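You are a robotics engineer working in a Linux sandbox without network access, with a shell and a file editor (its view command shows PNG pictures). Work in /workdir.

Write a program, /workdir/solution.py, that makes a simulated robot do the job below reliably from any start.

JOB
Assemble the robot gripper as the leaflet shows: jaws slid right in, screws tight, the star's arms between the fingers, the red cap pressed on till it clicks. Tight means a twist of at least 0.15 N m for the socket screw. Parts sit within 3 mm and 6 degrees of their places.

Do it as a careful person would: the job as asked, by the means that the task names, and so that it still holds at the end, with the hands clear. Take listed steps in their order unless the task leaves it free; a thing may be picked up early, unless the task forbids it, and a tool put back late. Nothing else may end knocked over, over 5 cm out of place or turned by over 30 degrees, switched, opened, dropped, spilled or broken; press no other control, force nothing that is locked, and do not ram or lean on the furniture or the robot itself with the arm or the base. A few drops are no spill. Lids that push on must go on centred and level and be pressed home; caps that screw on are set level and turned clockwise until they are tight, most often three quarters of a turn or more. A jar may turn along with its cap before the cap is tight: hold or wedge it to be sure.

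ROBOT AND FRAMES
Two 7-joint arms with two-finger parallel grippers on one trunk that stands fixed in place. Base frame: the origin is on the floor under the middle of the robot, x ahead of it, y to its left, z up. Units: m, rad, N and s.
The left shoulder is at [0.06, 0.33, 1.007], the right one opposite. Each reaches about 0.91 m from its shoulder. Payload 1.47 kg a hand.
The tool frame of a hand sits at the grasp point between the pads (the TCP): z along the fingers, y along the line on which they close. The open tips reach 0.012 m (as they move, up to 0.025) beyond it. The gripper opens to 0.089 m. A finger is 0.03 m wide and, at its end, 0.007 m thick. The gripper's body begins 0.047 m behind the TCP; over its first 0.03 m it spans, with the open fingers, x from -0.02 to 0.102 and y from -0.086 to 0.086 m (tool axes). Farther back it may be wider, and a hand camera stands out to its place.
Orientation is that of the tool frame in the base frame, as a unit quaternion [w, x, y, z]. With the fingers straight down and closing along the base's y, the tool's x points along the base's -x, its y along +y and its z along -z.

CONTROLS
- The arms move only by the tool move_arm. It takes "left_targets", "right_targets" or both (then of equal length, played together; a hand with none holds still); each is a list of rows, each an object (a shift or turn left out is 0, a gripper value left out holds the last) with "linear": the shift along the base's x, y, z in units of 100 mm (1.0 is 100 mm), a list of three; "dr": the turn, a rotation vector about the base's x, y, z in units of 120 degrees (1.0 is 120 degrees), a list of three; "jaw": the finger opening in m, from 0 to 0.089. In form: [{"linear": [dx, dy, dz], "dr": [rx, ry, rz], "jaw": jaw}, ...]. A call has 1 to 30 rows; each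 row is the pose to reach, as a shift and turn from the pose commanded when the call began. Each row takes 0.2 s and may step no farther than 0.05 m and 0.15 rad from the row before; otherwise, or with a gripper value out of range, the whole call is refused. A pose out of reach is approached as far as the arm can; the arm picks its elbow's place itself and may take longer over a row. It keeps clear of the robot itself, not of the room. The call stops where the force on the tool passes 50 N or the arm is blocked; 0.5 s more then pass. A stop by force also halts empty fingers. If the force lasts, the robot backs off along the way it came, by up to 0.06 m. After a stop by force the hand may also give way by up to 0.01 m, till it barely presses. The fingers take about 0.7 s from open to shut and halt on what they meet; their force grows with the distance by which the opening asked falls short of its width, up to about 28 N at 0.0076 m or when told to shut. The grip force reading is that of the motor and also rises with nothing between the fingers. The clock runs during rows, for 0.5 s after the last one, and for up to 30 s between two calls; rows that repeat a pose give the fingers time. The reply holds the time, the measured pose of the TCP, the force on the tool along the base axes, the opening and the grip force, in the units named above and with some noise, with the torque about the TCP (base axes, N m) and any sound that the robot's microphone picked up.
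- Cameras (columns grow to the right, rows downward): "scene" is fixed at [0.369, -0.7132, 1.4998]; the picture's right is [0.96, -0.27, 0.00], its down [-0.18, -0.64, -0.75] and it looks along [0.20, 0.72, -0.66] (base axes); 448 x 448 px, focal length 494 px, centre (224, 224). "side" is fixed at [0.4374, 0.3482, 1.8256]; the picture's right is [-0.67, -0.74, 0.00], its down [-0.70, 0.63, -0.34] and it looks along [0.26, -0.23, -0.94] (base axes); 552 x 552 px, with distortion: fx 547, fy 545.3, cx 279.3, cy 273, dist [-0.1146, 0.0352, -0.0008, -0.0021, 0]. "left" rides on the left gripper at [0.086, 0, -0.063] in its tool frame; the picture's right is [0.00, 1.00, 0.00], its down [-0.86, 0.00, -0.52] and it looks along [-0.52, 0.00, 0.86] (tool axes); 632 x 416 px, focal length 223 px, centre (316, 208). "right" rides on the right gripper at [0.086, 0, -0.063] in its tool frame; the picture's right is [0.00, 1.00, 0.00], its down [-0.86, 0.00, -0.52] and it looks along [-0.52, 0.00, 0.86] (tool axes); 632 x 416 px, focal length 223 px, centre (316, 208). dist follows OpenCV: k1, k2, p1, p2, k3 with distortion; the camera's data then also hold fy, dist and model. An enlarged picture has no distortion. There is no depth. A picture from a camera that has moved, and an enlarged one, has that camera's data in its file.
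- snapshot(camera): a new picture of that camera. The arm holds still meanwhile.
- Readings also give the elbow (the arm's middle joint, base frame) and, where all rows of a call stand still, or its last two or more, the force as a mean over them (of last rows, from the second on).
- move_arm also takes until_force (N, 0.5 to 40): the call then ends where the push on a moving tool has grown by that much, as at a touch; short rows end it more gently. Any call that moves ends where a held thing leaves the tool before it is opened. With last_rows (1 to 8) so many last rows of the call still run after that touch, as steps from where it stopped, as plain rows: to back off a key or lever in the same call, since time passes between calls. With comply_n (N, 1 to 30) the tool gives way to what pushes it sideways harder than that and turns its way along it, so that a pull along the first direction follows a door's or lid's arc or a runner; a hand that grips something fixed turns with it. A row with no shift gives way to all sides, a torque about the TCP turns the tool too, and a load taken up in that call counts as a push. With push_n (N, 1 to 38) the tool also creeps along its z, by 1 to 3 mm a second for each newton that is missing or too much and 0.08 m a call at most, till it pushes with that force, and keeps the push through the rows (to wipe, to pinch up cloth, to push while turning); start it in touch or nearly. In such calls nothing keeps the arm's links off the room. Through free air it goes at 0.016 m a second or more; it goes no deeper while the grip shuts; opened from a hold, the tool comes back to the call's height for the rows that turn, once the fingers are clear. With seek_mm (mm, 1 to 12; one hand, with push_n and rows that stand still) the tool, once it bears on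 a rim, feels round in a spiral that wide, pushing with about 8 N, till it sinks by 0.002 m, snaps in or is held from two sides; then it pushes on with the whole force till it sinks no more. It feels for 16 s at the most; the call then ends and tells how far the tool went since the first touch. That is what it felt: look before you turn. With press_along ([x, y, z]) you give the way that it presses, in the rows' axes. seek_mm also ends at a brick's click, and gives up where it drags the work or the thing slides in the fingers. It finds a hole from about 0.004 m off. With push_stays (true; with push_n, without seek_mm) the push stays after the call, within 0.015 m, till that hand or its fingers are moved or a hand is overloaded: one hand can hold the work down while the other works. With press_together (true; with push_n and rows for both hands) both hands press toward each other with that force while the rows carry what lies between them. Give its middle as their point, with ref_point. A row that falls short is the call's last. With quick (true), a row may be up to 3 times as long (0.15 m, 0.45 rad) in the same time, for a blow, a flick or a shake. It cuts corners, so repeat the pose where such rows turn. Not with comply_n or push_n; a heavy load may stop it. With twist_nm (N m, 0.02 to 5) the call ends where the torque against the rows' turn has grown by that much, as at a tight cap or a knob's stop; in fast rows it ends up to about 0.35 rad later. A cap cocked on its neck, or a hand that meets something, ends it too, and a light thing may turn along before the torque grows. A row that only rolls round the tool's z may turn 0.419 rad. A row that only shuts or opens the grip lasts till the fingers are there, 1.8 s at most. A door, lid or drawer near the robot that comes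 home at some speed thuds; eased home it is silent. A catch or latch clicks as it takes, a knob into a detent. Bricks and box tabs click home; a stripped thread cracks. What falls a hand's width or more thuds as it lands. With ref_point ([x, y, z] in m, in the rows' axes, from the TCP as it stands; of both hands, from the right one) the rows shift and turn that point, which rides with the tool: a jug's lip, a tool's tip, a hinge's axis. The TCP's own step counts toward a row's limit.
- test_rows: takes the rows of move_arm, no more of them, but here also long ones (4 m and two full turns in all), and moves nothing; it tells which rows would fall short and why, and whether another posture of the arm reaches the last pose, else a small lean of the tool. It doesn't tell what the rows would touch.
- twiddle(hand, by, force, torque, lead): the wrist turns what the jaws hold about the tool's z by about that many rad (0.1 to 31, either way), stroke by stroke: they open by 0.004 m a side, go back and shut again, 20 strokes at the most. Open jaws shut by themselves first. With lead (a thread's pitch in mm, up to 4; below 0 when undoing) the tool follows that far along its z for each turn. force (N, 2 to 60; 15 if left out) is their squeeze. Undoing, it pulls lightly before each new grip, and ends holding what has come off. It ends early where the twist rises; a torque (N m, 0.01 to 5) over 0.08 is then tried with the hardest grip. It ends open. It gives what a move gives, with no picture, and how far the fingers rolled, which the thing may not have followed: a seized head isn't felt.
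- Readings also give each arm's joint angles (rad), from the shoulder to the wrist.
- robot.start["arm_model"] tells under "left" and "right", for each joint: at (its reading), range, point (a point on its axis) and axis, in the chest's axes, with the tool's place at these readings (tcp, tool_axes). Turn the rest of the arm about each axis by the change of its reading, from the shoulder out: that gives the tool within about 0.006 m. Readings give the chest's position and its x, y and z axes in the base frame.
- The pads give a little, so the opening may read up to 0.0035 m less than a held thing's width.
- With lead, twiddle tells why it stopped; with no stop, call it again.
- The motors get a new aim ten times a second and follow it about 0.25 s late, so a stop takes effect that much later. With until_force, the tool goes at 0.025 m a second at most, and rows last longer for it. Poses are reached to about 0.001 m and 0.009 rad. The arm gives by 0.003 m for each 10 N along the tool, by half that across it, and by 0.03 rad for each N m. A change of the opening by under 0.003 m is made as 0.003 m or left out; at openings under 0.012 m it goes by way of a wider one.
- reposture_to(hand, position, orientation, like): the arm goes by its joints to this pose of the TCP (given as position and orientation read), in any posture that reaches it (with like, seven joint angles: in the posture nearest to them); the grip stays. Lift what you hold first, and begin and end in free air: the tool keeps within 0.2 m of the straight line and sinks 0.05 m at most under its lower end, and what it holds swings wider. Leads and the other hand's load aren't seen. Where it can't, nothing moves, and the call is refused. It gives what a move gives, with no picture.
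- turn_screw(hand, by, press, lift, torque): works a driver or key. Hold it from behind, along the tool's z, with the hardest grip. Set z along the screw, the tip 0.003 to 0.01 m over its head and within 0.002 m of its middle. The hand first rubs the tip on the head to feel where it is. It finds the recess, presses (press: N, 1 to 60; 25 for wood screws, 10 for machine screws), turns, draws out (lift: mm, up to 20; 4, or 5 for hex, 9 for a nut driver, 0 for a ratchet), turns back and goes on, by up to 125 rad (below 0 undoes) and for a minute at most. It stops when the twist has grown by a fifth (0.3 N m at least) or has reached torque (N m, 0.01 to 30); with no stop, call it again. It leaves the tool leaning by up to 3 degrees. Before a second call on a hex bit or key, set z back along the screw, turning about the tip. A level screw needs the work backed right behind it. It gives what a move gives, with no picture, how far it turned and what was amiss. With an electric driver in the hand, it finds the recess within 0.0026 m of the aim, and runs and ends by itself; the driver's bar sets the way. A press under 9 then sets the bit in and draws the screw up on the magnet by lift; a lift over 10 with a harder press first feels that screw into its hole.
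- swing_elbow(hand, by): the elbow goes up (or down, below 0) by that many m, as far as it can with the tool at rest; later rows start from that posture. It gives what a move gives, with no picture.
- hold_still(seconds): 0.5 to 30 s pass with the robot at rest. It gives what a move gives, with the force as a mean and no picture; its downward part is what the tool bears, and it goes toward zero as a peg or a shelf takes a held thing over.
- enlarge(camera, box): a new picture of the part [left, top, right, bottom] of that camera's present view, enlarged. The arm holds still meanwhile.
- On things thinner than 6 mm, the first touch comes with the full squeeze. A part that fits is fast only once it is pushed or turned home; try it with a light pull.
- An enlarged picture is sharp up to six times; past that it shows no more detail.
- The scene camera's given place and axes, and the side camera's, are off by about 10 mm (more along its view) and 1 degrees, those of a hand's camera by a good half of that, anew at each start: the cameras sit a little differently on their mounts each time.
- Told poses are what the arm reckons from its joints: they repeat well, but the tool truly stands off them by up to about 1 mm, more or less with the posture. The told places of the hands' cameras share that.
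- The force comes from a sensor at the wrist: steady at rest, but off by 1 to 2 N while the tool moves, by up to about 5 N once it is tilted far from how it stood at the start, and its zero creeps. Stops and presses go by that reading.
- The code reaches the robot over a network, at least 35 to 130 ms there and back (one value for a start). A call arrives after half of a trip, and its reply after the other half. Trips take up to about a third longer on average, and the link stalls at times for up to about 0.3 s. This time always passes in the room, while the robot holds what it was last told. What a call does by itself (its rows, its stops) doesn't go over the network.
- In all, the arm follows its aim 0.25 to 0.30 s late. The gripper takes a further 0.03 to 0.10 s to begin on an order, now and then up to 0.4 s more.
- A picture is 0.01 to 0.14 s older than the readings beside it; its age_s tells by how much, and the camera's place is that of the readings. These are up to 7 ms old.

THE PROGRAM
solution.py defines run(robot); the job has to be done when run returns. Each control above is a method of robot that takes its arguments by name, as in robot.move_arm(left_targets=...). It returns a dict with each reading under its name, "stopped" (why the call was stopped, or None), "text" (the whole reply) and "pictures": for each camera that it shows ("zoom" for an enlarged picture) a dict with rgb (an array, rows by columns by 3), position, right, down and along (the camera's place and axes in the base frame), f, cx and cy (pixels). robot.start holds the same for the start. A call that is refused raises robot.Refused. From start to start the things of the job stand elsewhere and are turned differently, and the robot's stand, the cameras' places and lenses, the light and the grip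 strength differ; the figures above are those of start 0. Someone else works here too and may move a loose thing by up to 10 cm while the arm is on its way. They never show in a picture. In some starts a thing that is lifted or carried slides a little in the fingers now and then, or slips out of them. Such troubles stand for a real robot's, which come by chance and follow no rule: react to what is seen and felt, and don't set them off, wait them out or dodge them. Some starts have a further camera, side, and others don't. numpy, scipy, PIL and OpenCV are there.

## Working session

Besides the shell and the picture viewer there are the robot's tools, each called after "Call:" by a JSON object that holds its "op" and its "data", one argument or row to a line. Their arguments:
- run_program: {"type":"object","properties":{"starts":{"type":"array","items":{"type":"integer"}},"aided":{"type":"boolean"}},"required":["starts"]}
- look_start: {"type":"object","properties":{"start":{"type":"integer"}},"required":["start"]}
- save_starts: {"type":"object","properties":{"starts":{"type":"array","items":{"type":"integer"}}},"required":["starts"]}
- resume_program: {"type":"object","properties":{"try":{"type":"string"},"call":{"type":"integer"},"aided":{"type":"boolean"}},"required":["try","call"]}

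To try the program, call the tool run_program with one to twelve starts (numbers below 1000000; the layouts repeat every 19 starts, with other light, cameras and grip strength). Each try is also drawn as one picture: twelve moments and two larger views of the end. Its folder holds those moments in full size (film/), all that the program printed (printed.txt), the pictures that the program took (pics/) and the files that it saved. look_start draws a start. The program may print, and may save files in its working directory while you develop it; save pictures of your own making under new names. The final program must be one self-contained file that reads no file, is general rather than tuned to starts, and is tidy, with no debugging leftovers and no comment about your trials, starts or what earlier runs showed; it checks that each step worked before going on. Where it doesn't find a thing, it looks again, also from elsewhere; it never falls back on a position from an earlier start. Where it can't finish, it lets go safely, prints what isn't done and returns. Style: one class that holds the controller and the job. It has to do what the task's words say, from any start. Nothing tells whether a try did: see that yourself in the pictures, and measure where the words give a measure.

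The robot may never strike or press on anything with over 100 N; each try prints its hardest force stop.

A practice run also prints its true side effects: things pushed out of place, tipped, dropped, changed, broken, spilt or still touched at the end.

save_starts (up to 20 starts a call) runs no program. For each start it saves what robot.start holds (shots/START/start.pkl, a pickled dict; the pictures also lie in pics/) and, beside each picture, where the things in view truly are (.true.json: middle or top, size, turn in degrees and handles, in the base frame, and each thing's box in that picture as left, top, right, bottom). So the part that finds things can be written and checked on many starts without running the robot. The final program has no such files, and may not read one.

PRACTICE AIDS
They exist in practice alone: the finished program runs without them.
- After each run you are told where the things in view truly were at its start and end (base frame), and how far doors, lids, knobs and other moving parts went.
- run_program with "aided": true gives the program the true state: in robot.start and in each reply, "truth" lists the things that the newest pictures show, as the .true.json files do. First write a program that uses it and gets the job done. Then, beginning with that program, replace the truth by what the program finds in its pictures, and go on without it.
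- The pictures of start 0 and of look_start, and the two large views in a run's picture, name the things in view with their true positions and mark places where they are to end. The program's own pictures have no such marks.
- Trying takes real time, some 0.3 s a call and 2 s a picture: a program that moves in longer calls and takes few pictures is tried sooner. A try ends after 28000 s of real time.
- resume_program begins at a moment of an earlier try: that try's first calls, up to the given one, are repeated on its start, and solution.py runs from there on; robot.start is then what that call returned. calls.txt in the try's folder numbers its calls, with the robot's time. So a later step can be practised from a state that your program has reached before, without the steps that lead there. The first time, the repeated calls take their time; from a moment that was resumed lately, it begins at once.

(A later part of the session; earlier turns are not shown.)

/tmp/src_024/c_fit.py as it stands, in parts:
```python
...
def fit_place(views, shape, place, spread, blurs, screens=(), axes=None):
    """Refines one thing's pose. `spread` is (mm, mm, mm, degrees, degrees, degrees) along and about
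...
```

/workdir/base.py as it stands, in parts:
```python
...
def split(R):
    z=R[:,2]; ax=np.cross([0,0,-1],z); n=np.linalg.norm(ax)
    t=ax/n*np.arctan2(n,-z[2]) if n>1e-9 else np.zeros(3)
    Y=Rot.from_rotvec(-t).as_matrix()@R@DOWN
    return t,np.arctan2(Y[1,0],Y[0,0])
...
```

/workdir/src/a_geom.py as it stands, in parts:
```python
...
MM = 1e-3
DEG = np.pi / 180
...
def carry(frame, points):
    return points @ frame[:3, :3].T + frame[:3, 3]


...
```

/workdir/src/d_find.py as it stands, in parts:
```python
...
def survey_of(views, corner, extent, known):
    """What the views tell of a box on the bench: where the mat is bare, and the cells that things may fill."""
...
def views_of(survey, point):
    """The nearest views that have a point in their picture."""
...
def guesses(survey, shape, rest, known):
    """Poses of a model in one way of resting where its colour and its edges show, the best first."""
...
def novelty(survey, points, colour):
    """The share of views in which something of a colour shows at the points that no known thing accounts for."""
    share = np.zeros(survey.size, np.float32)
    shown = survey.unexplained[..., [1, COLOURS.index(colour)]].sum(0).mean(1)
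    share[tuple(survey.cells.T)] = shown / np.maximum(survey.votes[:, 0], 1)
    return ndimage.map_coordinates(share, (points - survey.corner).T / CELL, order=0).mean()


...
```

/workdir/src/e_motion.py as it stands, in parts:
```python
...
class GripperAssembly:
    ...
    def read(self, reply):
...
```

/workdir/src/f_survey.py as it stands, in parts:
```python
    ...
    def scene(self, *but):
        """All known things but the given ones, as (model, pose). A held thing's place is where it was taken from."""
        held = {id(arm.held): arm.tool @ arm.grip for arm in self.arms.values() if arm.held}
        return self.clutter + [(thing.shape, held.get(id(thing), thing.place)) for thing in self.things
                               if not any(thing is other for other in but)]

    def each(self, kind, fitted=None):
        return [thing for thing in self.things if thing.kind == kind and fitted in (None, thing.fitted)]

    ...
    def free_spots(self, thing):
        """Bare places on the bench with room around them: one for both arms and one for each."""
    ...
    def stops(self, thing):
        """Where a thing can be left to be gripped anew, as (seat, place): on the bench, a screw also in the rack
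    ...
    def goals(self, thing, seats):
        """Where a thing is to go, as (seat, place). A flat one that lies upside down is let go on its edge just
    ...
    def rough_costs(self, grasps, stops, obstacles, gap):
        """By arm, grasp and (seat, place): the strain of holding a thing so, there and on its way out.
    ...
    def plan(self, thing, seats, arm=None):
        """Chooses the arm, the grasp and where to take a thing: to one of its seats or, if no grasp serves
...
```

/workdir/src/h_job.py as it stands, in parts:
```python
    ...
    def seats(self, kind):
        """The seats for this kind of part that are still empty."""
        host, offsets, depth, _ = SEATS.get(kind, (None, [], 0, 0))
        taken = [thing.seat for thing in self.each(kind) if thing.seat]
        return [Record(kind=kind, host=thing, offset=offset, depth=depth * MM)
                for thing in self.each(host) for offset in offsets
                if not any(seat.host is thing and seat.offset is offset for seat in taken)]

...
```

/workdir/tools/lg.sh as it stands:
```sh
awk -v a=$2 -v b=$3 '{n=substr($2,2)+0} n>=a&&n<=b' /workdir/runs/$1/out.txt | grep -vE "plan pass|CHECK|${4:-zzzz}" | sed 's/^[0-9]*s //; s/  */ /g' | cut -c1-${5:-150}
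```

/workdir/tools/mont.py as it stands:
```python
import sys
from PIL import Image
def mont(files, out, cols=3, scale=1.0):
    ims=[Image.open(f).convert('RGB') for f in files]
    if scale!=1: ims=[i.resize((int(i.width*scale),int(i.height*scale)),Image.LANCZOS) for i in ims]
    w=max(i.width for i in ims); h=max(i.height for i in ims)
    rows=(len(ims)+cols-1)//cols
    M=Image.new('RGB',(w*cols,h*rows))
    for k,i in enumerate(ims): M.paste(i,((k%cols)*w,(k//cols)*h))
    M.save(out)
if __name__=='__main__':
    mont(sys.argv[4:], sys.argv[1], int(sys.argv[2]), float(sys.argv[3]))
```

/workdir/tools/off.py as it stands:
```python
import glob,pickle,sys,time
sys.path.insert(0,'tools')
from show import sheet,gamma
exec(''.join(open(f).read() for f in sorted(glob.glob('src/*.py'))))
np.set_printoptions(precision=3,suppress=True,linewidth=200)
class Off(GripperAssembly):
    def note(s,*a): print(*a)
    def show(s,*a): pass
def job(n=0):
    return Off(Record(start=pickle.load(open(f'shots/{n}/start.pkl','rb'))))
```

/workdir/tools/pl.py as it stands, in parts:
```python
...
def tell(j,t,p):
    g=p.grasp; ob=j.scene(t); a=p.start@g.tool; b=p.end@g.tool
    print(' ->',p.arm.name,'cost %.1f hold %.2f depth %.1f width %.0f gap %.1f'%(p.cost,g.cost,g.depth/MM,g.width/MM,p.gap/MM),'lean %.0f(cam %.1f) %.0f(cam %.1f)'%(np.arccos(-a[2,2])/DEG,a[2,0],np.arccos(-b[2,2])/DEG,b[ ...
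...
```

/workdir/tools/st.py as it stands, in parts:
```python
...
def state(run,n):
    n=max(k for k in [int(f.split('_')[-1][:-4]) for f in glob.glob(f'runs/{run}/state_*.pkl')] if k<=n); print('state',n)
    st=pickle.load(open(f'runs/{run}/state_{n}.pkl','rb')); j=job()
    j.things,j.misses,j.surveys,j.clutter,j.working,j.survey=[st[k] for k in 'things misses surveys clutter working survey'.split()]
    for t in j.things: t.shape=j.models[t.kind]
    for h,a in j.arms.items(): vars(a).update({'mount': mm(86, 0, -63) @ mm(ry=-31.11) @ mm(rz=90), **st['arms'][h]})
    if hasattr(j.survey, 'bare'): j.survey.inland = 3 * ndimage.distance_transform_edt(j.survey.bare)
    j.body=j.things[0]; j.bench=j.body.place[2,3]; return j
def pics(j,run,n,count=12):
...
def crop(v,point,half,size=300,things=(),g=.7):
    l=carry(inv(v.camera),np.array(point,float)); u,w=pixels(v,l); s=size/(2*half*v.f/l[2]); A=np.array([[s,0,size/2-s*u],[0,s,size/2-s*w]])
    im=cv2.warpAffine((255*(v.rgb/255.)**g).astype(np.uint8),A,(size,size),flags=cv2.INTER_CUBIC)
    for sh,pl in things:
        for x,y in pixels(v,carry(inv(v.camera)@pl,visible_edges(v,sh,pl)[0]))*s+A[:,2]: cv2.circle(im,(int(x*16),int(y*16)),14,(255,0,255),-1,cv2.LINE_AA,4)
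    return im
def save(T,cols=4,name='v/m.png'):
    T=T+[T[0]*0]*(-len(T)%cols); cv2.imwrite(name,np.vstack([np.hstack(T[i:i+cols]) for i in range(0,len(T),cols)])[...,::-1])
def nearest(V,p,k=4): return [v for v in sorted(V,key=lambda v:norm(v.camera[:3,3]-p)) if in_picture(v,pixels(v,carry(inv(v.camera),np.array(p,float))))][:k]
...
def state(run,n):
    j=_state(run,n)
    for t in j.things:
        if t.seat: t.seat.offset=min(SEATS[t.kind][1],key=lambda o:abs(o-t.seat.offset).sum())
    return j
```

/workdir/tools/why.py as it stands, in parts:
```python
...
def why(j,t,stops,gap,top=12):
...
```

View /workdir/v/m.png

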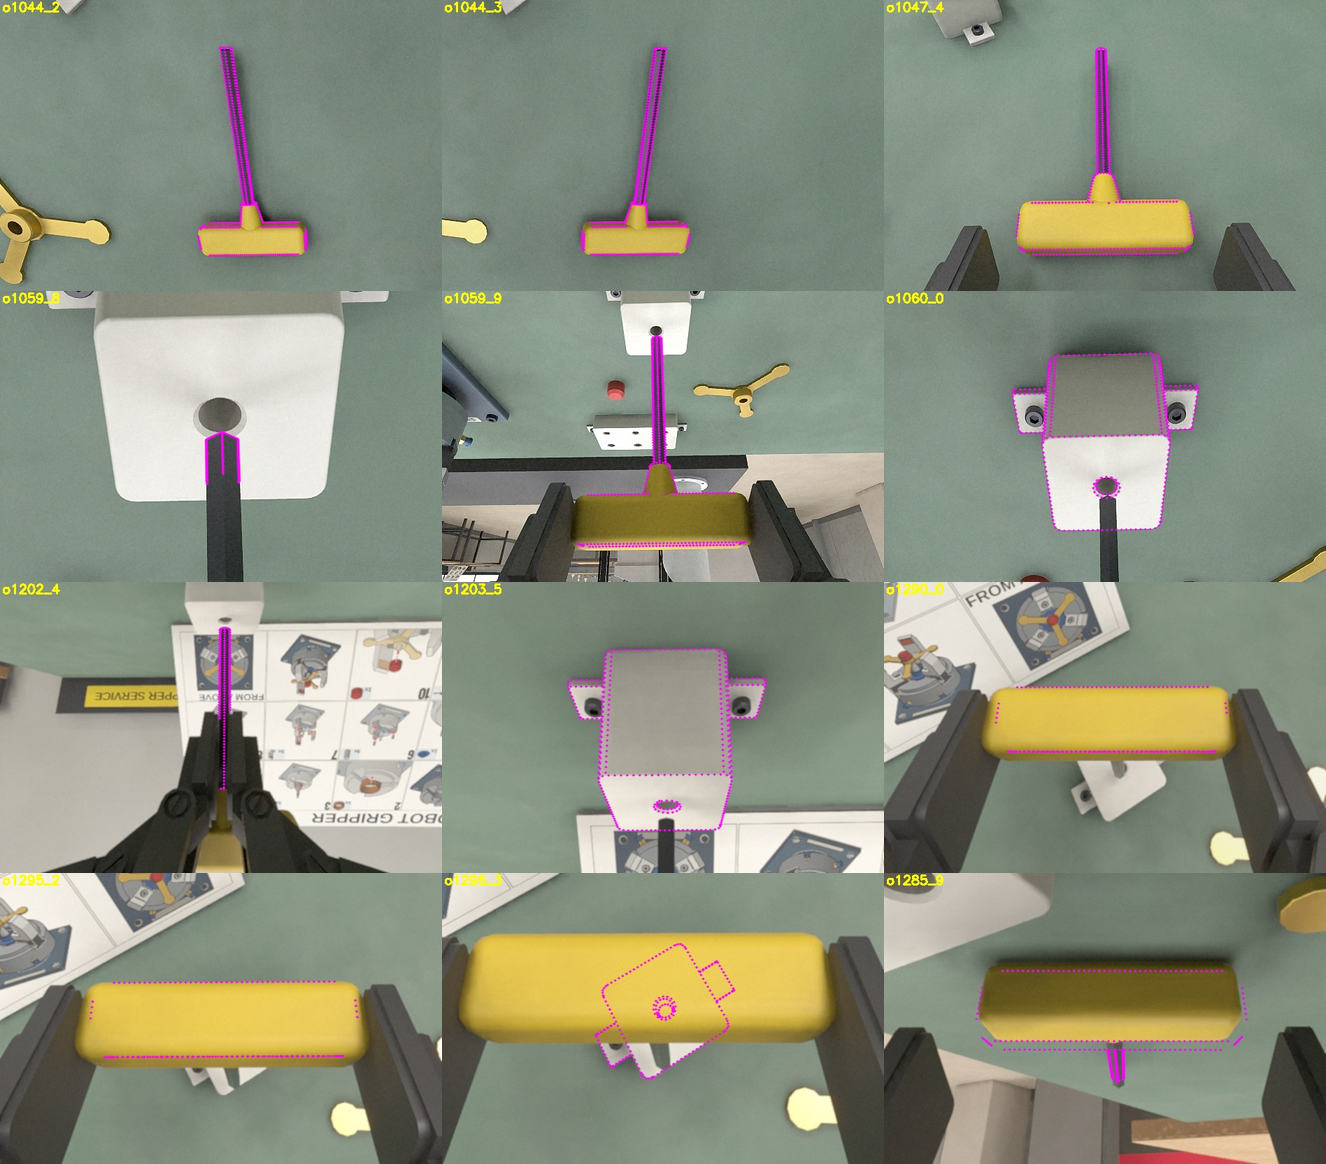

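View /workdir/v/m2.png

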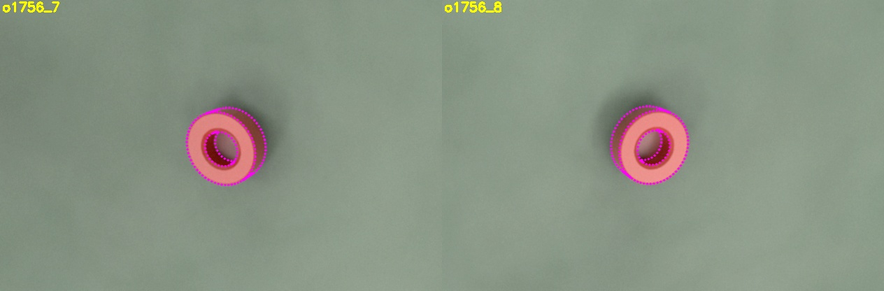

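```bash
cd /workdir && cat > /tmp/t3.py <<'EOF'
exec(open('tools/why.py').read().split("\nif __name__")[0])
j=state('030_start5',1721); t=j.each('star')[0]
print(j.free_spots(t))
try: tell(j,t,j.plan(t,j.seats('star')))
except RuntimeError as e: print(e)
S=[s for s in j.stops(t) if s[1][2,2]<0]
G=j.grasps['star']; ob=j.scene(t)
st,cr=j.rough_costs(G,S,ob,5*MM); c=st.min(0)+cr
es,ec=j.rough_costs(G,j.goals(t,[]),ob,2.5*MM); e=(es.min(0)+ec).min(1)
P=np.array([round(np.arccos(-g.tool[2,2])/DEG) for g in G]); W=np.array([round(g.width/MM) for g in G])
for p in sorted(set(P)):
    print(p,[(w,int(((P==p)&(W==w)).sum()),int(np.isfinite(c.min(1)[(P==p)&(W==w)]).sum()),int(np.isfinite(e[(P==p)&(W==w)]).sum())) for w in (12,22)])
EOF
python3 /tmp/t3.py; sh tools/lg.sh 030_start17 860 1100 "bearings|way |engage|   out|socket|twist|locate (finger|screw|holder)|sunk|grip|insert T|before|astray|tip|turned" 130 | head -30; cat src/d_find.py
```

```text
state 1721
[array([0.504, 0.195, 0.739]), array([0.531, 0.33 , 0.739]), array([ 0.468, -0.39 ,  0.739])]
  plan pass 0.005 1108 6 inf
  plan pass 0.0025 1108 6 inf
  plan pass 0.004 1108 6 inf
  plan pass 0.002 1108 6 inf
there is no way to take hold of the star
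0 [(12, 10, 0, 0), (22, 54, 0, 0)]
7 [(12, 16, 0, 16), (22, 98, 0, 98)]
11 [(12, 28, 0, 28), (22, 88, 0, 88)]
15 [(12, 38, 0, 38), (22, 88, 0, 88)]
22 [(12, 46, 0, 46), (22, 68, 0, 68)]
30 [(12, 38, 0, 38), (22, 68, 0, 68)]
45 [(12, 38, 0, 38), (22, 46, 0, 46)]
60 [(12, 16, 0, 16), (22, 20, 0, 20)]
75 [(12, 6, 0, 6), (22, 10, 0, 10)]
90 [(12, 0, 0, 0), (22, 4, 0, 4)]
105 [(12, 14, 0, 14), (22, 4, 0, 4)]
120 [(12, 50, 25, 50), (22, 6, 0, 6)]
135 [(12, 86, 82, 0), (22, 6, 0, 0)]
150 [(12, 80, 78, 0), (22, 4, 0, 0)]
165 [(12, 72, 68, 0), (22, 0, 0, 0)]
180 [(12, 6, 6, 0), (22, 0, 0, 0)]
#912 INJECT key 0.24 [0.611 -0.119 0.891]
#913 SETBACK injected drop of the key 
#945 found star 0.93 0.93 [0.549 -0.376 0.740] 1.00
#945 found cap 0.90 0.90 [0.627 -0.182 0.740] 1.00
#945 SETBACK no key is in sight and within reach 
#976 found star 0.95 0.95 [0.549 -0.376 0.741] 1.00
#976 found cap 0.94 0.94 [0.626 -0.182 0.740] 1.00
#976 SETBACK no key is in sight and within reach 
#1012 inspect key [23.7 -3.7 -122.9] 0.20 172.50
#1012 found key 0.38 0.13 [0.891 0.435 0.740] 1.00
#1012 found star 0.95 0.95 [0.549 -0.377 0.740] 1.00
#1012 found cap 0.95 0.95 [0.627 -0.182 0.740] 1.00
#1012 SETBACK no key is in sight and within reach 
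#1044 found star 0.96 0.96 [0.549 -0.377 0.741] 1.00
#1044 found cap 0.92 0.92 [0.627 -0.182 0.740] 1.00
#1044 SETBACK no key is in sight and within reach 
#1080 inspect key [4.5 -1.4 -130.0] 0.29 172.50
#1080 found key 0.51 -0.0189 [0.907 0.472 0.733] 1.00
#1080 found star 0.96 0.96 [0.549 -0.377 0.741] 1.00
#1080 found cap 0.97 0.97 [0.626 -0.182 0.740] 1.00
#1080 SETBACK no key is in sight and within reach 


# ---------------------------------------------------------------- searching pictures for models

def edge_maps(view):
    """For eight directions, how clearly (0 to 255) each pixel lies on an edge that runs that way."""
    if view.edges is None:
        dx, dy = (np.float32(image) / 1000 for image in (view.dx, view.dy))
        xx, yy, xy = (dx * dx).sum(2), (dy * dy).sum(2), (dx * dy).sum(2)
        floor = 0.12 + 0.4 * cv2.dilate(np.sqrt(xx + yy), np.ones((5, 5)))
        view.edges = np.zeros((8, *xx.shape), np.uint8)
        for k in range(8):
            c, s = float(np.cos(k * np.pi / 8)), float(np.sin(k * np.pi / 8))
            askew = abs(c * c * xx + s * s * yy + 2 * c * s * xy)
            clean = np.maximum(np.sqrt(abs(xx + yy - askew)) - 1.2 * np.sqrt(askew), 0) ** 2
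            view.edges[k] = 255 * clean / (clean + floor ** 2)
    return view.edges


def sketch(shape, eye):
    """A few of the edge points and tangents that show from about this direction (model's frame)."""
    direction = tuple(np.round(5 * (eye - shape.middle) / norm(eye - shape.middle)))
    if direction not in shape.sketches:
        eye = shape.middle + 0.07 * np.array(direction)
        points, tangents = edges_from(shape, eye)
        kept = np.flatnonzero(abs(tangents @ direction) < 0.85 * norm(direction))
        kept = kept[~hidden_by(shape, points[kept], eye, -0.25 * MM)]
        kept = kept[np.linspace(0, len(kept) - 1, min(len(kept), 90)).astype(int)]
        shape.sketches[direction] = points[kept], tangents[kept]
    return shape.sketches[direction]


def scan(views, shape, place, shifts):
    """How well the model's edges match the views at each shift of its pose."""
    matched, counted = np.zeros(len(shifts)), np.zeros(len(shifts))
    for view in views:
        seen_as = inv(view.camera) @ place
        points, tangents = sketch(shape, inv(seen_as)[:3, 3])
        local = carry(seen_as, points)
        along = pixels(view, carry(seen_as, points + tangents * MM)) - pixels(view, local)
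        bins = np.round(heading(along.T) * 8 / np.pi).astype(int) % 8
        spots = pixels(view, local + (shifts @ view.camera[:3, :3])[:, None])
        shown = in_picture(view, spots)
        spots = (spots * shown[..., None] + 0.5).astype(int)
        matched += (edge_maps(view)[bins, spots[..., 1], spots[..., 0]] * shown).mean(1)
        counted += shown.mean(1)
    return matched / 255 / np.maximum(counted + 0.2, 1.2)


def best_match(views, shape, places, shifts):
    """The best of all shifts of all poses, as (score, pose)."""
    scores = np.array([scan(views, shape, place, shifts) for place in places])
    which, shift = np.unravel_index(scores.argmax(), scores.shape)
    return scores.max(), pose(shifts[shift]) @ places[which]


def square(half, step):
    steps = np.arange(-half, half + step / 2, step)
    return grid(steps, steps, [0.0])


def shrunk(view, factor):
    """The view with fewer pixels, for searching in coarser steps."""
    size = np.round(view.size * min(factor, 1)).astype(int)
    return view_of(cv2.resize(view.rgb, tuple(size), interpolation=cv2.INTER_AREA), view.camera,
                   view.f * size[0] / view.size[0], (view.centre + 0.5) * size / view.size - 0.5)


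def spun(place, count, pivot=None, period=2 * np.pi):
    return [nudged(place, turn=UP * period * k / count, pivot=pivot) for k in range(count)]


def spot_body(view, shape):
    """Searches one view from above for the gripper's body at any height. Gives its pose and the match."""
    eye, ahead = view.camera[:3, 3], view.camera[:3, 2]
    coarse = shrunk(view, 0.4)
    guesses = [best_match([coarse], shape, [pose(eye - ahead * depth / ahead[2] - UP * shape.high[2])],
                          square(0.8 * depth, 1.7 * depth / coarse.f)) for depth in np.geomspace(0.22, 0.46, 12)]
    fits = []
    for _, place in sorted(guesses, key=lambda guess: -guess[0])[:3]:
        place = best_match([coarse], shape, spun(place, 72), square(6 * MM, 2 * MM))[1]
        fits += [fit_place([view], shape, each, (10, 10, 20, 0, 0, 5), (3, 1.5, 0.7)) for each in spun(place, 3)]
    return best_of(fits)


def fit_mount(tip_views, body_views, fingertip, body, place):
    """Finds how a camera sits on its hand, from pictures of the fingertips and of the body from all round.
    Gives the mount's error, the body's pose as this hand sees it, and the worst match."""
    def tips(mount):
        return [(view, fingertip, (), lambda n, view=view, tip=tip: (view.told @ mount(n), view.tool @ tip))
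                for view in tip_views for tip in fingertip_poses(view.opening)]

    shifts = grid(range(-14, 15, 2), range(-14, 15, 2), range(-24, 25, 2)) * MM
    scores = sum(scan([shrunk(view, 90 / view.f)], fingertip, view.tool @ tip, shifts @ view.told[:3, :3].T)
                 for view in tip_views for tip in fingertip_poses(view.opening))
    first = pose(-shifts[scores.argmax()])
    for view in body_views:
        view.camera = view.told @ first
    place = best_match([shrunk(view, 100 / view.f) for view in body_views], body, [place], shifts * 1.3)[1]

    def mount(numbers):
        return first @ pose(numbers[:3], numbers[3:6])

    def moved(numbers):
        return nudged(place, numbers[6:9], UP * numbers[9])

    terms = tips(mount) + [(view, body, (), lambda n, view=view: (view.told @ mount(n), moved(n)))
                           for view in body_views]
    numbers, matches = fit(terms, np.repeat((10 * MM, 1.5 * DEG, 10 * MM, 2 * DEG), (3, 3, 3, 1)),
                           (2.5, 1.5, 0.8, 0.4, 0.2))
    return mount(numbers), moved(numbers), (matches[:, 0] / (matches[:, 1] + 5))


def lowest(shape, place):
    return carry(place, shape.hull)[:, 2].min()


def fit_loose(views, shape, guess, others):
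    """The pose and match of a loose thing in close views: upright near a guess, or else resting or leaning any way."""
    coarse, fine = ([shrunk(view, focal_length / view.f) for view in views] for focal_length in (260, 700))

    def refined(place, tilt=0):
        middle, tilts = carry(place, shape.middle), sorted({-tilt, 0, tilt})
        turns = [nudged(place, turn=turn * DEG, pivot=middle) for turn in grid(tilts, tilts, (-8, 0, 8))]
        starts = [best_match(coarse, shape, turns, square(7.5 * MM, 1.5 * MM) + UP * height * MM)[1]
                  for height in (0, -3.5, 3.5)]
        spread = (2, 2, 3, tilt / 2, tilt / 2, 4)
        first = best_of(fit_place(views, shape, start, spread, (1.5, 0.7, 0.3), others, pose(middle))
                        for start in (*starts, place))
        start = best_match(fine, shape, first[:1], square(1.5 * MM, 0.3 * MM))[1]
        return best_of([first, fit_place(views, shape, start, spread, (0.4, 0.3), others, pose(middle))])

    fits = [refined(guess)]
    if guess[2, 2] > 0.99 and fits[0][1] > (0.6 if shape.folds == 1 else 0.42):
        if shape.folds == 0 and not shape.flips:
            fits.append(refined(guess @ nudged(np.eye(4), turn=(np.pi, 0, 0), pivot=shape.middle)))
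        return fits[-1] if fits[-1][1] > fits[0][1] + 0.08 else fits[0]
    foot = pose((*carry(guess, shape.middle)[:2], lowest(shape, guess)))
    rough = [shrunk(view, 160 / view.f) for view in views]
    rests = [best_match(rough, shape, [foot @ place], square(14 * MM, 2 * MM))
             for rest in shape.rests for place in spun(rest.place, rest.yaws, np.zeros(3), rest.period)]
    for _, place in sorted(rests, key=lambda each: -each[0]):
        if len(fits) < 7 and all(norm(turn_between(place, other)) > 0.4 for other, _ in fits):
            fits.append(refined(place))
    fits.sort(key=lambda each: -each[1])
    leaning = [refined(place, 14) for place, _ in fits[:3] if fits[0][1] < 0.56]
    return best_of(fits[:1] + [each for each in leaning if each[1] > fits[0][1] + 0.1])


COLOURS = ("seen", "stuff", "bright", "black", "blue", "yellow", "red")
CELL = 3 * MM
SURE = 0.6


def colour_maps(view):
    """For each of COLOURS, the pixels that have it. The green mat is the reference for light and cast."""
    if view.colours is None:
        rgb = cv2.GaussianBlur(view.rgb.astype(np.float32), (0, 0), 0.6) + 6
        green = (rgb[..., 1] > 1.08 * rgb[..., 0]) & (rgb[..., 1] > 1.05 * rgb[..., 2])
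        mat = np.median(rgb[green], axis=0) if green.mean() > 0.05 else rgb.mean() * np.array([0.95, 1.1, 0.92])
        logs = np.log(rgb / mat)
        red, blue, light = logs[..., 0] - logs[..., 1], logs[..., 2] - logs[..., 1], logs[..., 1]
        grey = np.hypot(red - 0.16, blue - 0.19) < 0.15
        stuff = (np.hypot(red, blue) > 0.11) | (light > 0.42) | (light < -1.0)
        view.colours = np.stack([np.ones_like(grey), stuff, grey & (light > -0.1),
                                 (grey & (light < 0.2)) | (light < -0.9), blue - red > 0.35,
                                 (red - blue > 0.2) | (light > 0.6), red > 0.55], -1)
        view.colours[silhouette(view, view.screens, 4)] = False
    return view.colours


def silhouette(view, things, margin):
    """The pixels that the (model, pose) things cover, with a margin in pixels."""
    mask = np.zeros(view.size[::-1], np.uint8)
    for shape, place in things:
        for piece in shape.solids:
            local = carry(inv(view.camera) @ place @ piece.at, piece.hull)
            local[:, 2] = np.maximum(local[:, 2], 0.01)
            cv2.fillConvexPoly(mask, cv2.convexHull(np.round(pixels(view, local)).astype(np.int32)), 1)
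    return cv2.dilate(mask, np.ones((2 * margin + 1,) * 2)) > 0


def count_cells(survey, maps, layer):
    """For each cell of a layer, how many views see it and how many of them see something there."""
    total = np.zeros((*survey.size[:2], 2), np.uint8)
    for view, each in zip(survey.views, maps):
        plane = inv(view.camera)[:3] @ pose(survey.corner + UP * layer * CELL)
        lens = np.array([[view.f, 0, view.centre[0]], [0, view.f, view.centre[1]], [0, 0, 1]])
        total += cv2.warpPerspective(each, lens @ (plane[:, [1, 0, 3]] * (CELL, CELL, 1)), total.shape[1::-1],
                                     flags=cv2.INTER_NEAREST | cv2.WARP_INVERSE_MAP)
    return cv2.split(total)


def biggest(mask):
    """The mask's biggest patch, without its thin outgrowths."""
    patches = ndimage.label(ndimage.binary_opening(mask, np.ones((5, 5))))[0]
    return patches == np.bincount(patches.ravel(), minlength=2)[1:].argmax() + 1


def leaflet_stand(survey, covered):
    """The leaflet, if it shows, as a wedge that leans back from the near edge of the biggest covered patch."""
    patch = biggest(covered)
    y = np.flatnonzero(patch.any(0))
    if len(y) * CELL < 0.2:
        return []
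    x = patch.argmax(0)[y]
    slope = np.median(np.median((x - x[:, None]) / (y - y[:, None] + 1e-9), 1))
    offset = np.median(x - slope * y)
    y = y[abs(x - offset - slope * y) < 3][[0, -1]]
    half = np.ptp(y) * np.hypot(slope, 1) * CELL / MM / 2 + 8
    wedge = solid([(-2, 0), (260, 0), (260, 275), (150, 275)], (-half, half), at=SIDE_ON)
    foot = survey.corner + np.array([offset + slope * y.mean(), y.mean(), 0]) * CELL
    return [(model([wedge], spacing=30), pose(foot, -UP * np.arctan(slope)))]


def survey_of(views, corner, extent, known):
    """What the views tell of a box on the bench: where the mat is bare, and the cells that things may fill."""
    survey = Record(views=views, corner=corner, size=np.round(np.array(extent) / CELL).astype(int))
    maps = [colour_maps(view)[..., :2].astype(np.uint8) for view in views]
    seen, stuff = count_cells(survey, maps, 0)
    survey.bare = seen - stuff >= np.maximum(0.5 * seen, 1)
    rim = cv2.convexHull(np.argwhere(biggest(survey.bare)))[:, 0]
    on_bench = cv2.erode(cv2.fillConvexPoly(np.zeros_like(seen), rim[:, ::-1], 1), None) > 0
    survey.inland = np.minimum(ndimage.distance_transform_edt(on_bench), 3 * ndimage.distance_transform_edt(survey.bare))
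    floor = corner + grid(range(seen.shape[0]), range(seen.shape[1]), [0]) * CELL
    free = clearance(known, floor).reshape(seen.shape) > 5 * MM
    survey.stands = leaflet_stand(survey, on_bench & free & (seen - stuff <= 0.2 * seen) & (seen > 0))
    mat = Record(solids=[Record(at=np.eye(4), hull=np.c_[rim, np.zeros(len(rim))] * CELL)])
    for view, each in zip(views, maps):
        each[~ndimage.binary_erosion(silhouette(view, [(mat, pose(corner))], 0), iterations=3, border_value=1)] = 0
        each[silhouette(view, [thing for thing in known + survey.stands if thing[0].radius > 0.15], 1)] = 0
    cells = []
    for layer in range(survey.size[2]):
        seen, stuff = count_cells(survey, maps, layer)
        filled = np.argwhere(on_bench & (stuff >= np.maximum(0.6 * seen, 2)))
        cells.append(np.c_[filled, np.full(len(filled), layer)])
    survey.cells = np.concatenate(cells)
    survey.spots, flags = [], []
    for view, each in zip(views, maps):
        spots = pixels(view, carry(inv(view.camera), corner + survey.cells * CELL))
        shown = in_picture(view, spots, 0)[:, None]
        survey.spots.append(tuple((spots[:, ::-1] * shown + 0.5).astype(np.int16).T))
        flags.append(view.colours[survey.spots[-1]] & shown & (each[survey.spots[-1]][:, :1] > 0))
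    survey.unexplained = np.array(flags)
    survey.votes = survey.unexplained.sum(0, dtype=np.uint8)
    survey.ledges = np.zeros(len(survey.cells), bool)
    for shape, place in known:
        explain(survey, shape, place)
    return survey


def explain(survey, shape, place):
    """Strikes from the survey what a known thing accounts for."""
    for view, spots, unexplained in zip(survey.views, survey.spots, survey.unexplained):
        covered = silhouette(view, [(shape, place)], 2)[spots]
        unexplained[covered, 1] = unexplained[covered, COLOURS.index(shape.colour or "stuff")] = False
    points = survey.corner + survey.cells * CELL
    gap = clearance([(shape, place)], points, 3 * MM)
    survey.unexplained[:, gap < 1 * MM] = False
    skin = np.flatnonzero(abs(gap) < 1.6 * MM)
    survey.ledges[skin] |= clearance([(shape, place)], points[skin] + UP * CELL) > gap[skin] + 1.5 * MM


def views_of(survey, point):
    """The nearest views that have a point in their picture."""
    views = []
    for view in sorted(survey.views, key=lambda view: norm(view.camera[:3, 3] - point)):
        spot = pixels(view, (point - view.camera[:3, 3]) @ view.camera[:3, :3])
        if len(views) < 5 and in_picture(view, spot) and view.colours[int(spot[1]), int(spot[0]), 0]:
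            views.append(view)
    return views


def guesses(survey, shape, rest, known):
    """Poses of a model in one way of resting where its colour and its edges show, the best first."""
    colour = COLOURS.index(shape.colour)
    filled = np.zeros(survey.size, bool)
    filled[tuple(survey.cells.T)] = ((survey.votes[:, colour] >= 0.45 * survey.votes[:, 0])
                                     & survey.unexplained[..., colour].any(0))
    floor = np.argwhere(ndimage.maximum_filter(filled.any(-1), 17)[..., None])
    holes = [carry(place @ hole.at, UP * height) + square(CELL, CELL) - survey.corner
             for other, place in known for piece in other.solids for hole in piece.holes
             for height in np.arange(*hole.bounds[:, 2], CELL)]
    stands = np.concatenate([floor, survey.cells[survey.ledges], *np.round(np.array(holes) / CELL).astype(int)])
    stands = stands[stands[:, 2] + carry(rest.place, rest.marks)[:, 2].max() / CELL < survey.size[2] - 1]
    stands = stands[clearance(known, survey.corner + stands * CELL) > -2 * MM]
    strides = np.array(filled.strides)
    found = []
    for place in spun(rest.place, rest.yaws, np.zeros(3), rest.period):
        marks = np.round(carry(place, rest.marks) / CELL).astype(int)
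        feet = stands[filled.take(stands @ strides + (marks @ strides)[:, None], mode="clip").mean(0) >= 0.5]
        tiles = feet // 20 @ (1, 100, 10000)
        for tile in np.unique(tiles):
            spots = survey.corner + feet[tiles == tile] * CELL
            start = pose(spots.mean(0)) @ place
            found.append(best_match(views_of(survey, carry(start, shape.middle)), shape, [start],
                                    spots - spots.mean(0)))
    return sorted(found, key=lambda guess: -guess[0])


def novelty(survey, points, colour):
    """The share of views in which something of a colour shows at the points that no known thing accounts for."""
    share = np.zeros(survey.size, np.float32)
    shown = survey.unexplained[..., [1, COLOURS.index(colour)]].sum(0).mean(1)
    share[tuple(survey.cells.T)] = shown / np.maximum(survey.votes[:, 0], 1)
    return ndimage.map_coordinates(share, (points - survey.corner).T / CELL, order=0).mean()


def find_things(survey, shape, count, known):
    """The (match, pose) of so many things of a model and of a few runners-up, apart from the known (model, pose)."""
    def apart(first, second):
        return norm(carry(first - second, shape.middle)) > 0.6 * shape.radius

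    fits, chosen = [], []
    for number, rest in enumerate(shape.rests if count else ()):
        tried = []
        for score, place in guesses(survey, shape, rest, known):
            near = [other for other in tried if not apart(other, place)]
            if score < 0.15 or len(tried) > 3 + 3 * count:
                break
            if len(near) < 2 and all(norm(turn_between(other, place)) > 0.7 for other in near):
                tried.append(place)
                place, score = fit_place(views_of(survey, carry(place, shape.middle)), shape, place,
                                         (3, 3, 1, 0, 0, 8), (2, 1), known)
                score += 0.25 * novelty(survey, carry(place, rest.marks), shape.colour) - 0.05 * (number > 0)
                gap = min(clearance(known, carry(place, shape.skin)).min(), lowest(shape, place) - survey.corner[2])
                fits.append((score - 0.3 * (gap > 5 * MM), place))
        chosen = []
        for score, place in sorted(fits, key=lambda each: -each[0]):
            others = known + [(shape, other) for _, other in chosen]
            if score > 0.36 and all(apart(other, place) for _, other in chosen) and (
                    clearance(others, carry(place, shape.skin)) < -2 * MM).mean() < 0.1:
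                chosen.append((score, place))
        if len(chosen) >= count and chosen[count - 1][0] > SURE:
            break
    return chosen[:count + 4]


def strangers(survey):
    """Blocks around whatever else stands on the bench."""
    filled = np.zeros(survey.size, bool)
    solid_cells = (survey.unexplained[..., 1].sum(0) >= 2) & (survey.votes[:, 1] >= 0.85 * survey.votes[:, 0])
    filled[tuple(survey.cells[solid_cells].T)] = True
    patches, count = ndimage.label(ndimage.binary_opening(filled[..., 1:4].all(-1), np.ones((3, 3))))
    blocks = []
    for patch in (patches == label + 1 for label in range(count)):
        height = (np.quantile(filled[patch].sum(1), 0.7) + 2) * CELL
        rim = cv2.convexHull(np.argwhere(ndimage.binary_dilation(patch)))[:, 0] * CELL
        blocks.append((model([solid(rim / MM, (0, height / MM))], spacing=8), pose(survey.corner)))
    return blocks
```

```bash
cd /workdir && cat > /tmp/t3.py <<'EOF'
exec(open('tools/why.py').read().split("\nif __name__")[0])
T=[]
for run,n,p in (('030_start17',945,(0.6,-0.11,0.79)),):
    j=state(run,n); print(j.body.place[:3,3])
    V=pics(j,run,n); T+=[crop(v,p,0.13,330) for v in nearest(V,np.array(p),8)]
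save(T)
EOF
python3 /tmp/t3.py; sh tools/lg.sh 030_start5 100 240 "bearings|way |found [^p]|sunk|locate" 130;  sh tools/lg.sh 030_start18 50 330 "bearings|way |found [^ps]|found (sc|st)|sunk" 130 | head -60
```

```text
state 945
[ 0.559 -0.05   0.739]
#101 before [-0.80 0.07 0.30 -0.00 -0.00 -0.00] 0.77
#103 closed 0.0472 0.0472 [-0.40 -0.40 0.10] [-0.09 0.19 0.05 -0.18 0.18 0.08]
#106 grip [-0.50 0.24 0.10 -0.03 -0.09 0.00] 0.77 0.77 0.0472
#109 insert False [0.43 -0.14 0.77 -0.11 -0.33 0.21] [0.3 -0.8 1.9] 
#112 FIT piston [0.563 0.166 0.740] 1.00
#117 inspect piston [-0.82 0.25 0.10] 0.47 0.0728
#117 plan left 0.80 0.0280 0.15 7.00 False
#120 before [-0.39 -0.11 -0.11 -0.00 -0.00 -0.00] 0.56
#122 closed 0.0140 0.0139 [0.40 0.10 -0.10] [0.28 -0.14 -0.10 -0.10 0.17 -0.03]
#124 INJECT piston 0.53 [0.503 0.072 0.851]
#125 SETBACK injected drop of the piston 
#161 inspect piston [-61.7 15.1 19.0] 0.27 170.53
#161 found piston 0 -0.38 [0.397 0.015 0.798] -0.16
#162 SETBACK no piston is in sight and within reach 
#198 inspect piston [-62.3 -3.1 22.2] 0.27 178.17
#198 found piston 0 -0.43 [0.397 -0.003 0.801] -0.16
#199 SETBACK no piston is in sight and within reach 
#236 inspect piston [-1.3 -0.8 1.2] 0.45 15.70
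#236 found piston 0.38 0.21 [0.493 0.139 0.763] -0.20
#240 inspect piston [-59.4 -24.0 18.7] 0.27 165.27
#240 found piston 0 -0.40 [0.400 -0.024 0.798] -0.16
#55 found piston 0.80 0.80 [0.689 0.153 0.740] 1.00
#55 found sleeve 0.92 0.92 [0.772 0.151 0.741] 1.00
#55 FIT sleeve [0.772 0.151 0.741] 1.00
#59 inspect sleeve [-0.8 -0.3 -1.0] 0.66 6.98
#59 plan left 4.00 0.0050 2.60 15.00 False
#62 before [-0.99 0.65 -0.04 0.00 -0.00 -0.00] 0.69
#64 closed 0.0472 0.0472 [0.30 -0.30 0.20] [-0.29 -0.35 0.18 -0.09 -0.00 0.15]
#67 grip [-0.73 -0.79 -0.10 0.05 -0.34 0.37] 0.75 0.75 0.0472
#70 insert False [0.6 -0.1 1.5 -0.1 0.3 0.0] [0.6 -0.4 3.6] 
#73 locate sleeve [-0.2 -0.3 -2.3 0.0 0.0 0.0] 0.16 
#79 locate sleeve [0.6 -0.2 8.9 0.0 0.0 0.0] 0.29 
#79 FIT piston [0.689 0.153 0.740] 1.00
#83 inspect piston [-1.1 -0.3 -0.2] 0.50 0.0306
#83 plan left 0.83 0.0280 0.15 7.00 False
#86 before [-0.22 -0.01 -0.13 -0.00 0.00 0.00] 0.59
#88 closed 0.0140 0.0139 [-0.40 -0.30 -0.10] [0.55 -0.21 -0.10 0.11 -0.06 0.10]
#90 INJECT piston 0.60 [0.639 -0.007 0.851]
#91 SETBACK injected drop of the piston 
#97 locate sleeve [0.6 -0.1 8.3 0.0 0.0 0.0] 0.28 
#126 inspect piston [69.3 -2.3 25.8] 0.25 99.52
#126 found piston 0 -0.34 [0.680 -0.103 0.805] -0.16
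#130 inspect screw [-0.9 0.0 4.6] 0.79 8.01
#130 SETBACK no piston is in sight and within reach 
#136 locate sleeve [-0.2 0.5 7.5 0.0 0.0 0.0] 0.30 
#166 inspect piston [-0.39 0.11 -0.01] 0.46 1.58
#166 found piston 0.40 0.22 [0.547 0.321 0.761] -0.16
#170 inspect piston [-60.6 18.1 20.7] 0.27 169.24
#170 found piston 0 -0.33 [0.550 -0.082 0.800] -0.16
#170 FIT piston [0.547 0.321 0.761] -0.16
#174 inspect piston [-0.02 -0.61 0.33] 0.45 0.0236
#174 plan left 3.06 0.0130 0.70 60.00 False
#177 before [0.15 0.34 0.01 0.12 0.00 0.15] 0.52
#179 closed 0.0137 0.0139 [0.30 -0.10 0.40] [-0.24 -0.21 -0.11 -0.06 -0.09 -0.21]
#182 SETBACK the piston slipped out of the fingers 
#188 locate sleeve [0.5 -0.1 7.3 0.0 0.0 0.0] 0.28 
#188 LOST sleeve
#213 found piston 0.86 0.86 [0.574 0.220 0.740] 1.00
#217 inspect sleeve [-3.3 -7.6 21.4] 0.33 171.04
#217 found sleeve 0 -0.38 [0.607 -0.108 0.801] 0.0000
#217 SETBACK no sleeve is in sight and within reach 
#242 found piston 0.75 0.75 [0.575 0.220 0.740] 1.00
#246 inspect sleeve [-3.2 -5.8 21.4] 0.30 162.97
#246 found sleeve 0 -0.45 [0.607 -0.106 0.801] 0.0000
#247 SETBACK no sleeve is in sight and within reach 
#272 found piston 0.83 0.83 [0.574 0.221 0.740] 1.00
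#276 inspect sleeve [-3.9 5.4 8.3] 0.28 8.02
#276 found sleeve 0.40 -0.15 [0.607 -0.096 0.788] 1.00
#280 inspect sleeve [-1.8 4.9 8.2] 0.30 0.22
#280 found sleeve 0 -0.28 [0.609 -0.095 0.788] 1.00
#280 SETBACK no sleeve is in sight and within reach 
```

View /workdir/v/m.png

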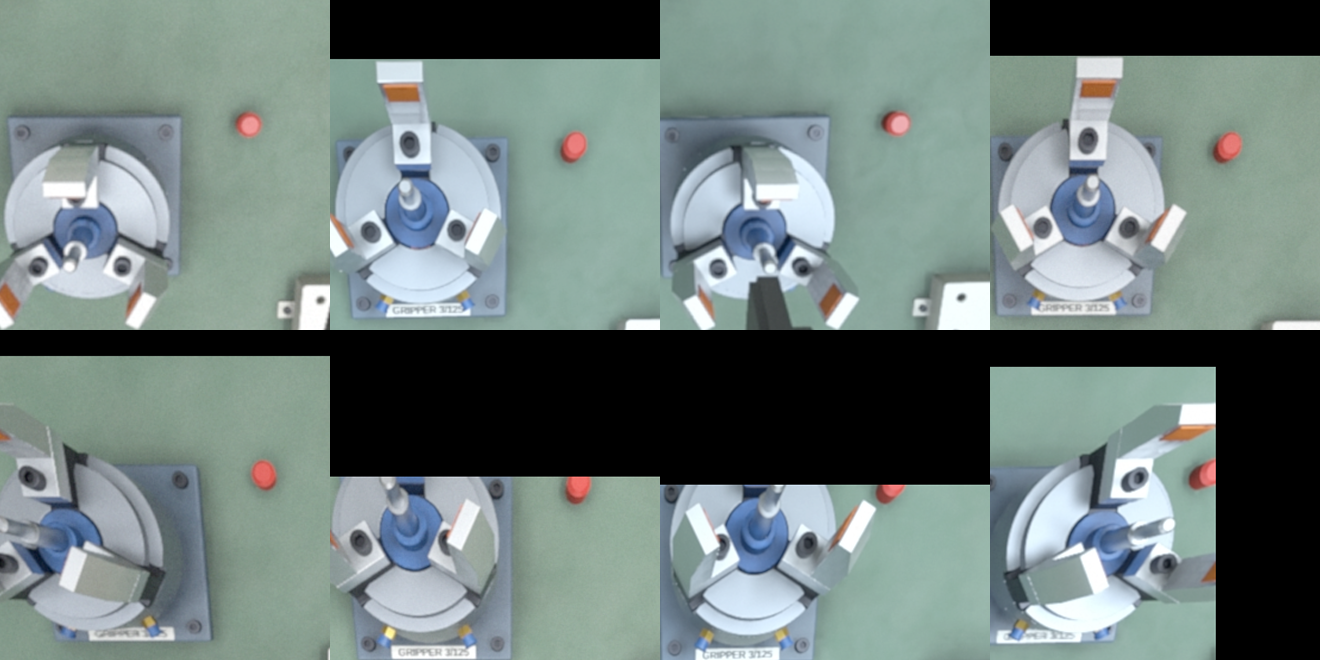

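```bash
cd /workdir && ls runs/030_start17 | grep -v "^o\|^state" ; ls runs/030_start17/film | tail -3; grep -n "heard" runs/030_start17/replies.txt | sed 's/\(## [0-9]*\).*\(heard[^|]*\).*/\1 \2/' | tail -4; python3 tools/mont.py v/m.png 3 0.7 runs/030_start18/o0073_*.jpg runs/030_start18/o0079_*.jpg runs/030_start18/o0280_*.jpg runs/030_start18/o0174_*.jpg runs/030_start5/o0236_*.jpg runs/030_start5/o0112_*.jpg; grep -h "locate sleeve" runs/029*/out.txt runs/030*/out.txt | awk '{print $7,$NF}' | tr '\n' ';'
```

```text
calls.txt
film
film.png
pics
printed.txt
replies.txt
solution.py
views.pkl
09_1773s.png
10_2183s.png
11_2586s.png
175:## 285 heard: thud
641:## 913 heard: thud
642:## 914 heard: thud
0.20 0.72;-0.24 0.70;-0.31 0.74;-0.15 0.66;-0.65 0.72;-0.58 0.74;-0.46 0.74;-0.18 0.70;0.41 0.61;-0.08 0.66;0.09 0.62;-2.3 0.16;8.9 0.29;8.3 0.28;7.5 0.30;7.3 0.28;0.01 0.72;2.2 0.47;-2.3 0.70;-0.04 0.73;0.08 0.71;-0.76 0.71;
```

View /workdir/v/m.png

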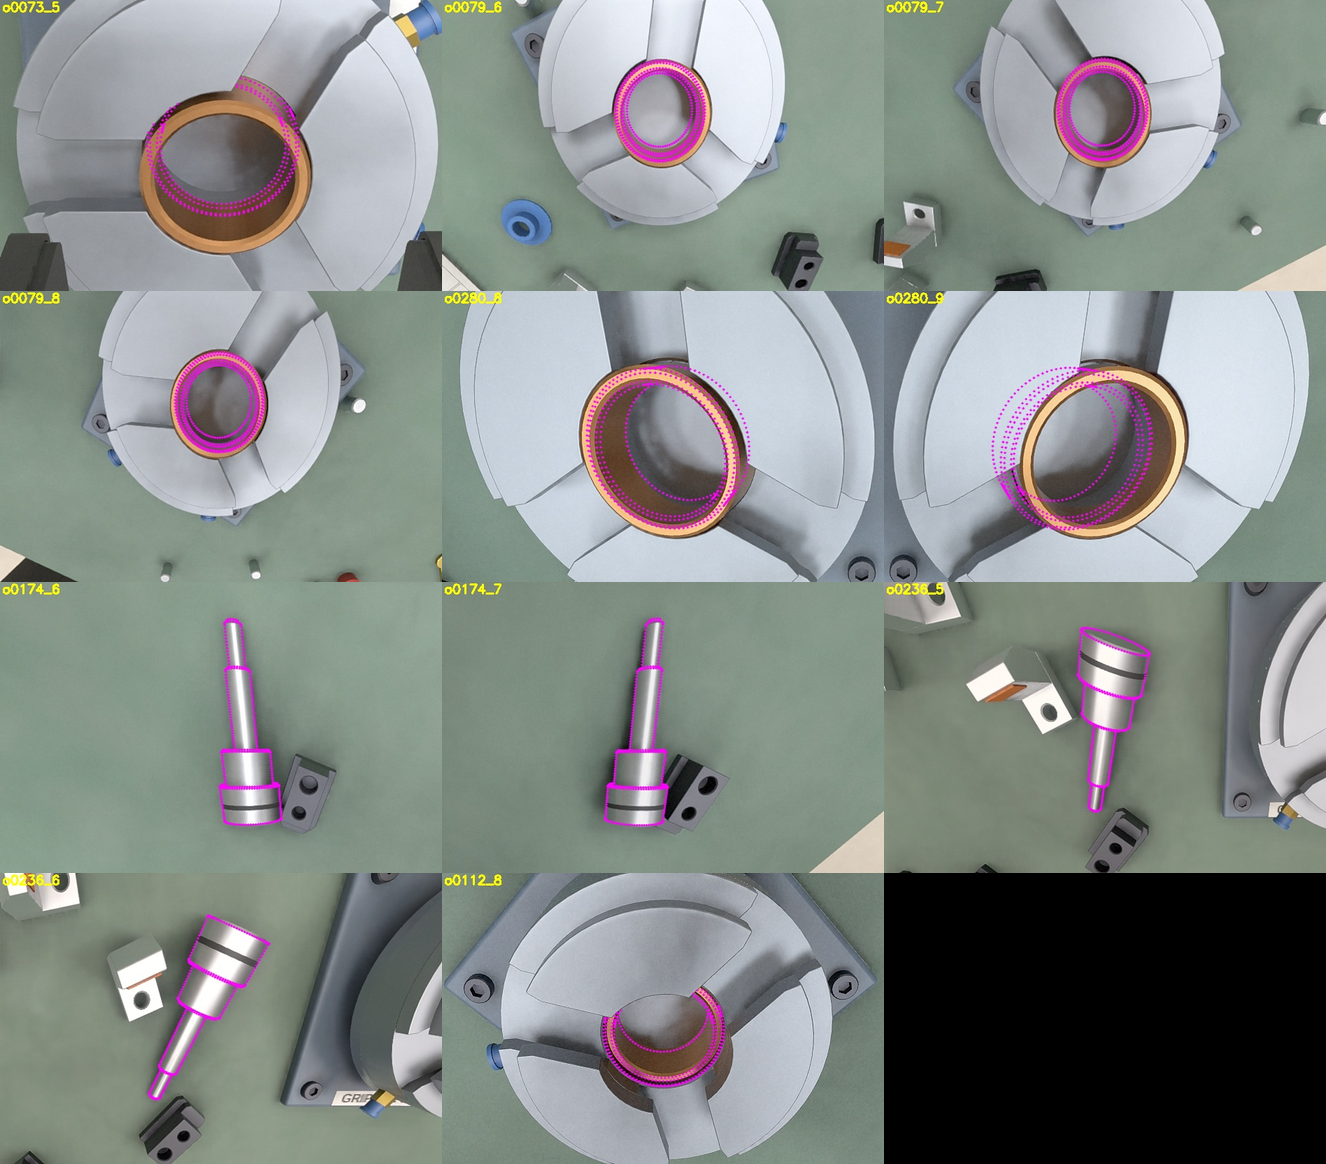

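```bash
cd /workdir && cat > /tmp/t4.py <<'EOF'
exec(open('tools/st.py').read())
def resurvey(run,n):
    j=state(run,n); ns=[int(l.split()[1][1:]) for l in open(f'runs/{run}/out.txt') if ' found ' in l]
    return j
T=[]
for run,n,ns,p in (('030_start5',162,156,(0.49,0.14,0.76)),('030_start18',130,122,(0.547,0.3,0.76))):
    j=state(run,n); V=pics(j,run,ns); print([v.n for v in V],[round(v.f) for v in V])
    j.things=[t for t in j.things if t.fitted or t.kind in('rack','holder')]; j.clutter=[]
    s=survey_of(V,j.body.place[:3,3]-(0.36,0.75,0),(0.78,1.5,0.17),j.scene()); sh=j.models['piston']
    G=guesses(s,sh,sh.rests[1],j.scene())
    for sc,pl in G[:6]:
        q,m=fit_place(views_of(s,carry(pl,sh.middle)),sh,pl,(3,3,1,0,0,8),(2,1),j.scene())
        print(round(sc,2),pl[:3,3],round(m,2),round(novelty(s,carry(q,sh.rests[1].marks),'bright'),2))
    T+=[crop(v,p,0.1,330,[(sh,G[0][1])]*(k==0)) for k,v in enumerate(nearest(V,np.array(p)))]
T.append(cv2.resize(cv2.imread('runs/030_start17/film/11_2586s.png')[...,::-1],(330,330)))
save(T)
EOF
python3 /tmp/t4.py; sed -n '/^15[0-9] \|^12[0-9] /p' runs/030_start5/calls.txt | tail -10 | tr '\n' ';'
```

```text
state 161
[131, 133, 135, 137, 139, 141, 143, 147, 149, 151, 153, 155] [416, 341, 341, 341, 341, 341, 341, 337, 337, 337, 337, 337]
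0.21 [0.494 0.137 0.761] 0.29 0.44
0.19 [0.492 0.132 0.761] 0.23 0.5
0.17 [0.491 0.131 0.761] 0.22 0.53
0.17 [0.502 0.128 0.761] 0.2 0.67
0.17 [0.513 0.126 0.761] 0.17 0.53
0.16 [0.516 0.137 0.761] 0.18 0.35
state 130
[99, 101, 103, 105, 107, 109, 112, 114, 116, 118, 120, 122] [333, 333, 333, 333, 333, 333, 341, 341, 341, 341, 341, 341]
0.22 [0.552 0.324 0.762] 0.27 0.53
0.19 [0.553 0.324 0.762] 0.29 0.66
0.19 [0.558 0.326 0.762] 0.2 0.67
0.17 [0.538 0.315 0.762] 0.21 0.74
0.17 [0.563 0.328 0.762] 0.18 0.57
0.15 [0.529 0.336 0.762] 0.15 0.55
150 369.1 s move_arm;151 369.3 s enlarge;152 371.7 s move_arm;153 371.9 s enlarge;154 374.8 s move_arm;155 374.9 s enlarge;156 377.8 s move_arm;157 377.9 s enlarge;158 392.2 s move_arm;159 392.4 s enlarge;
```

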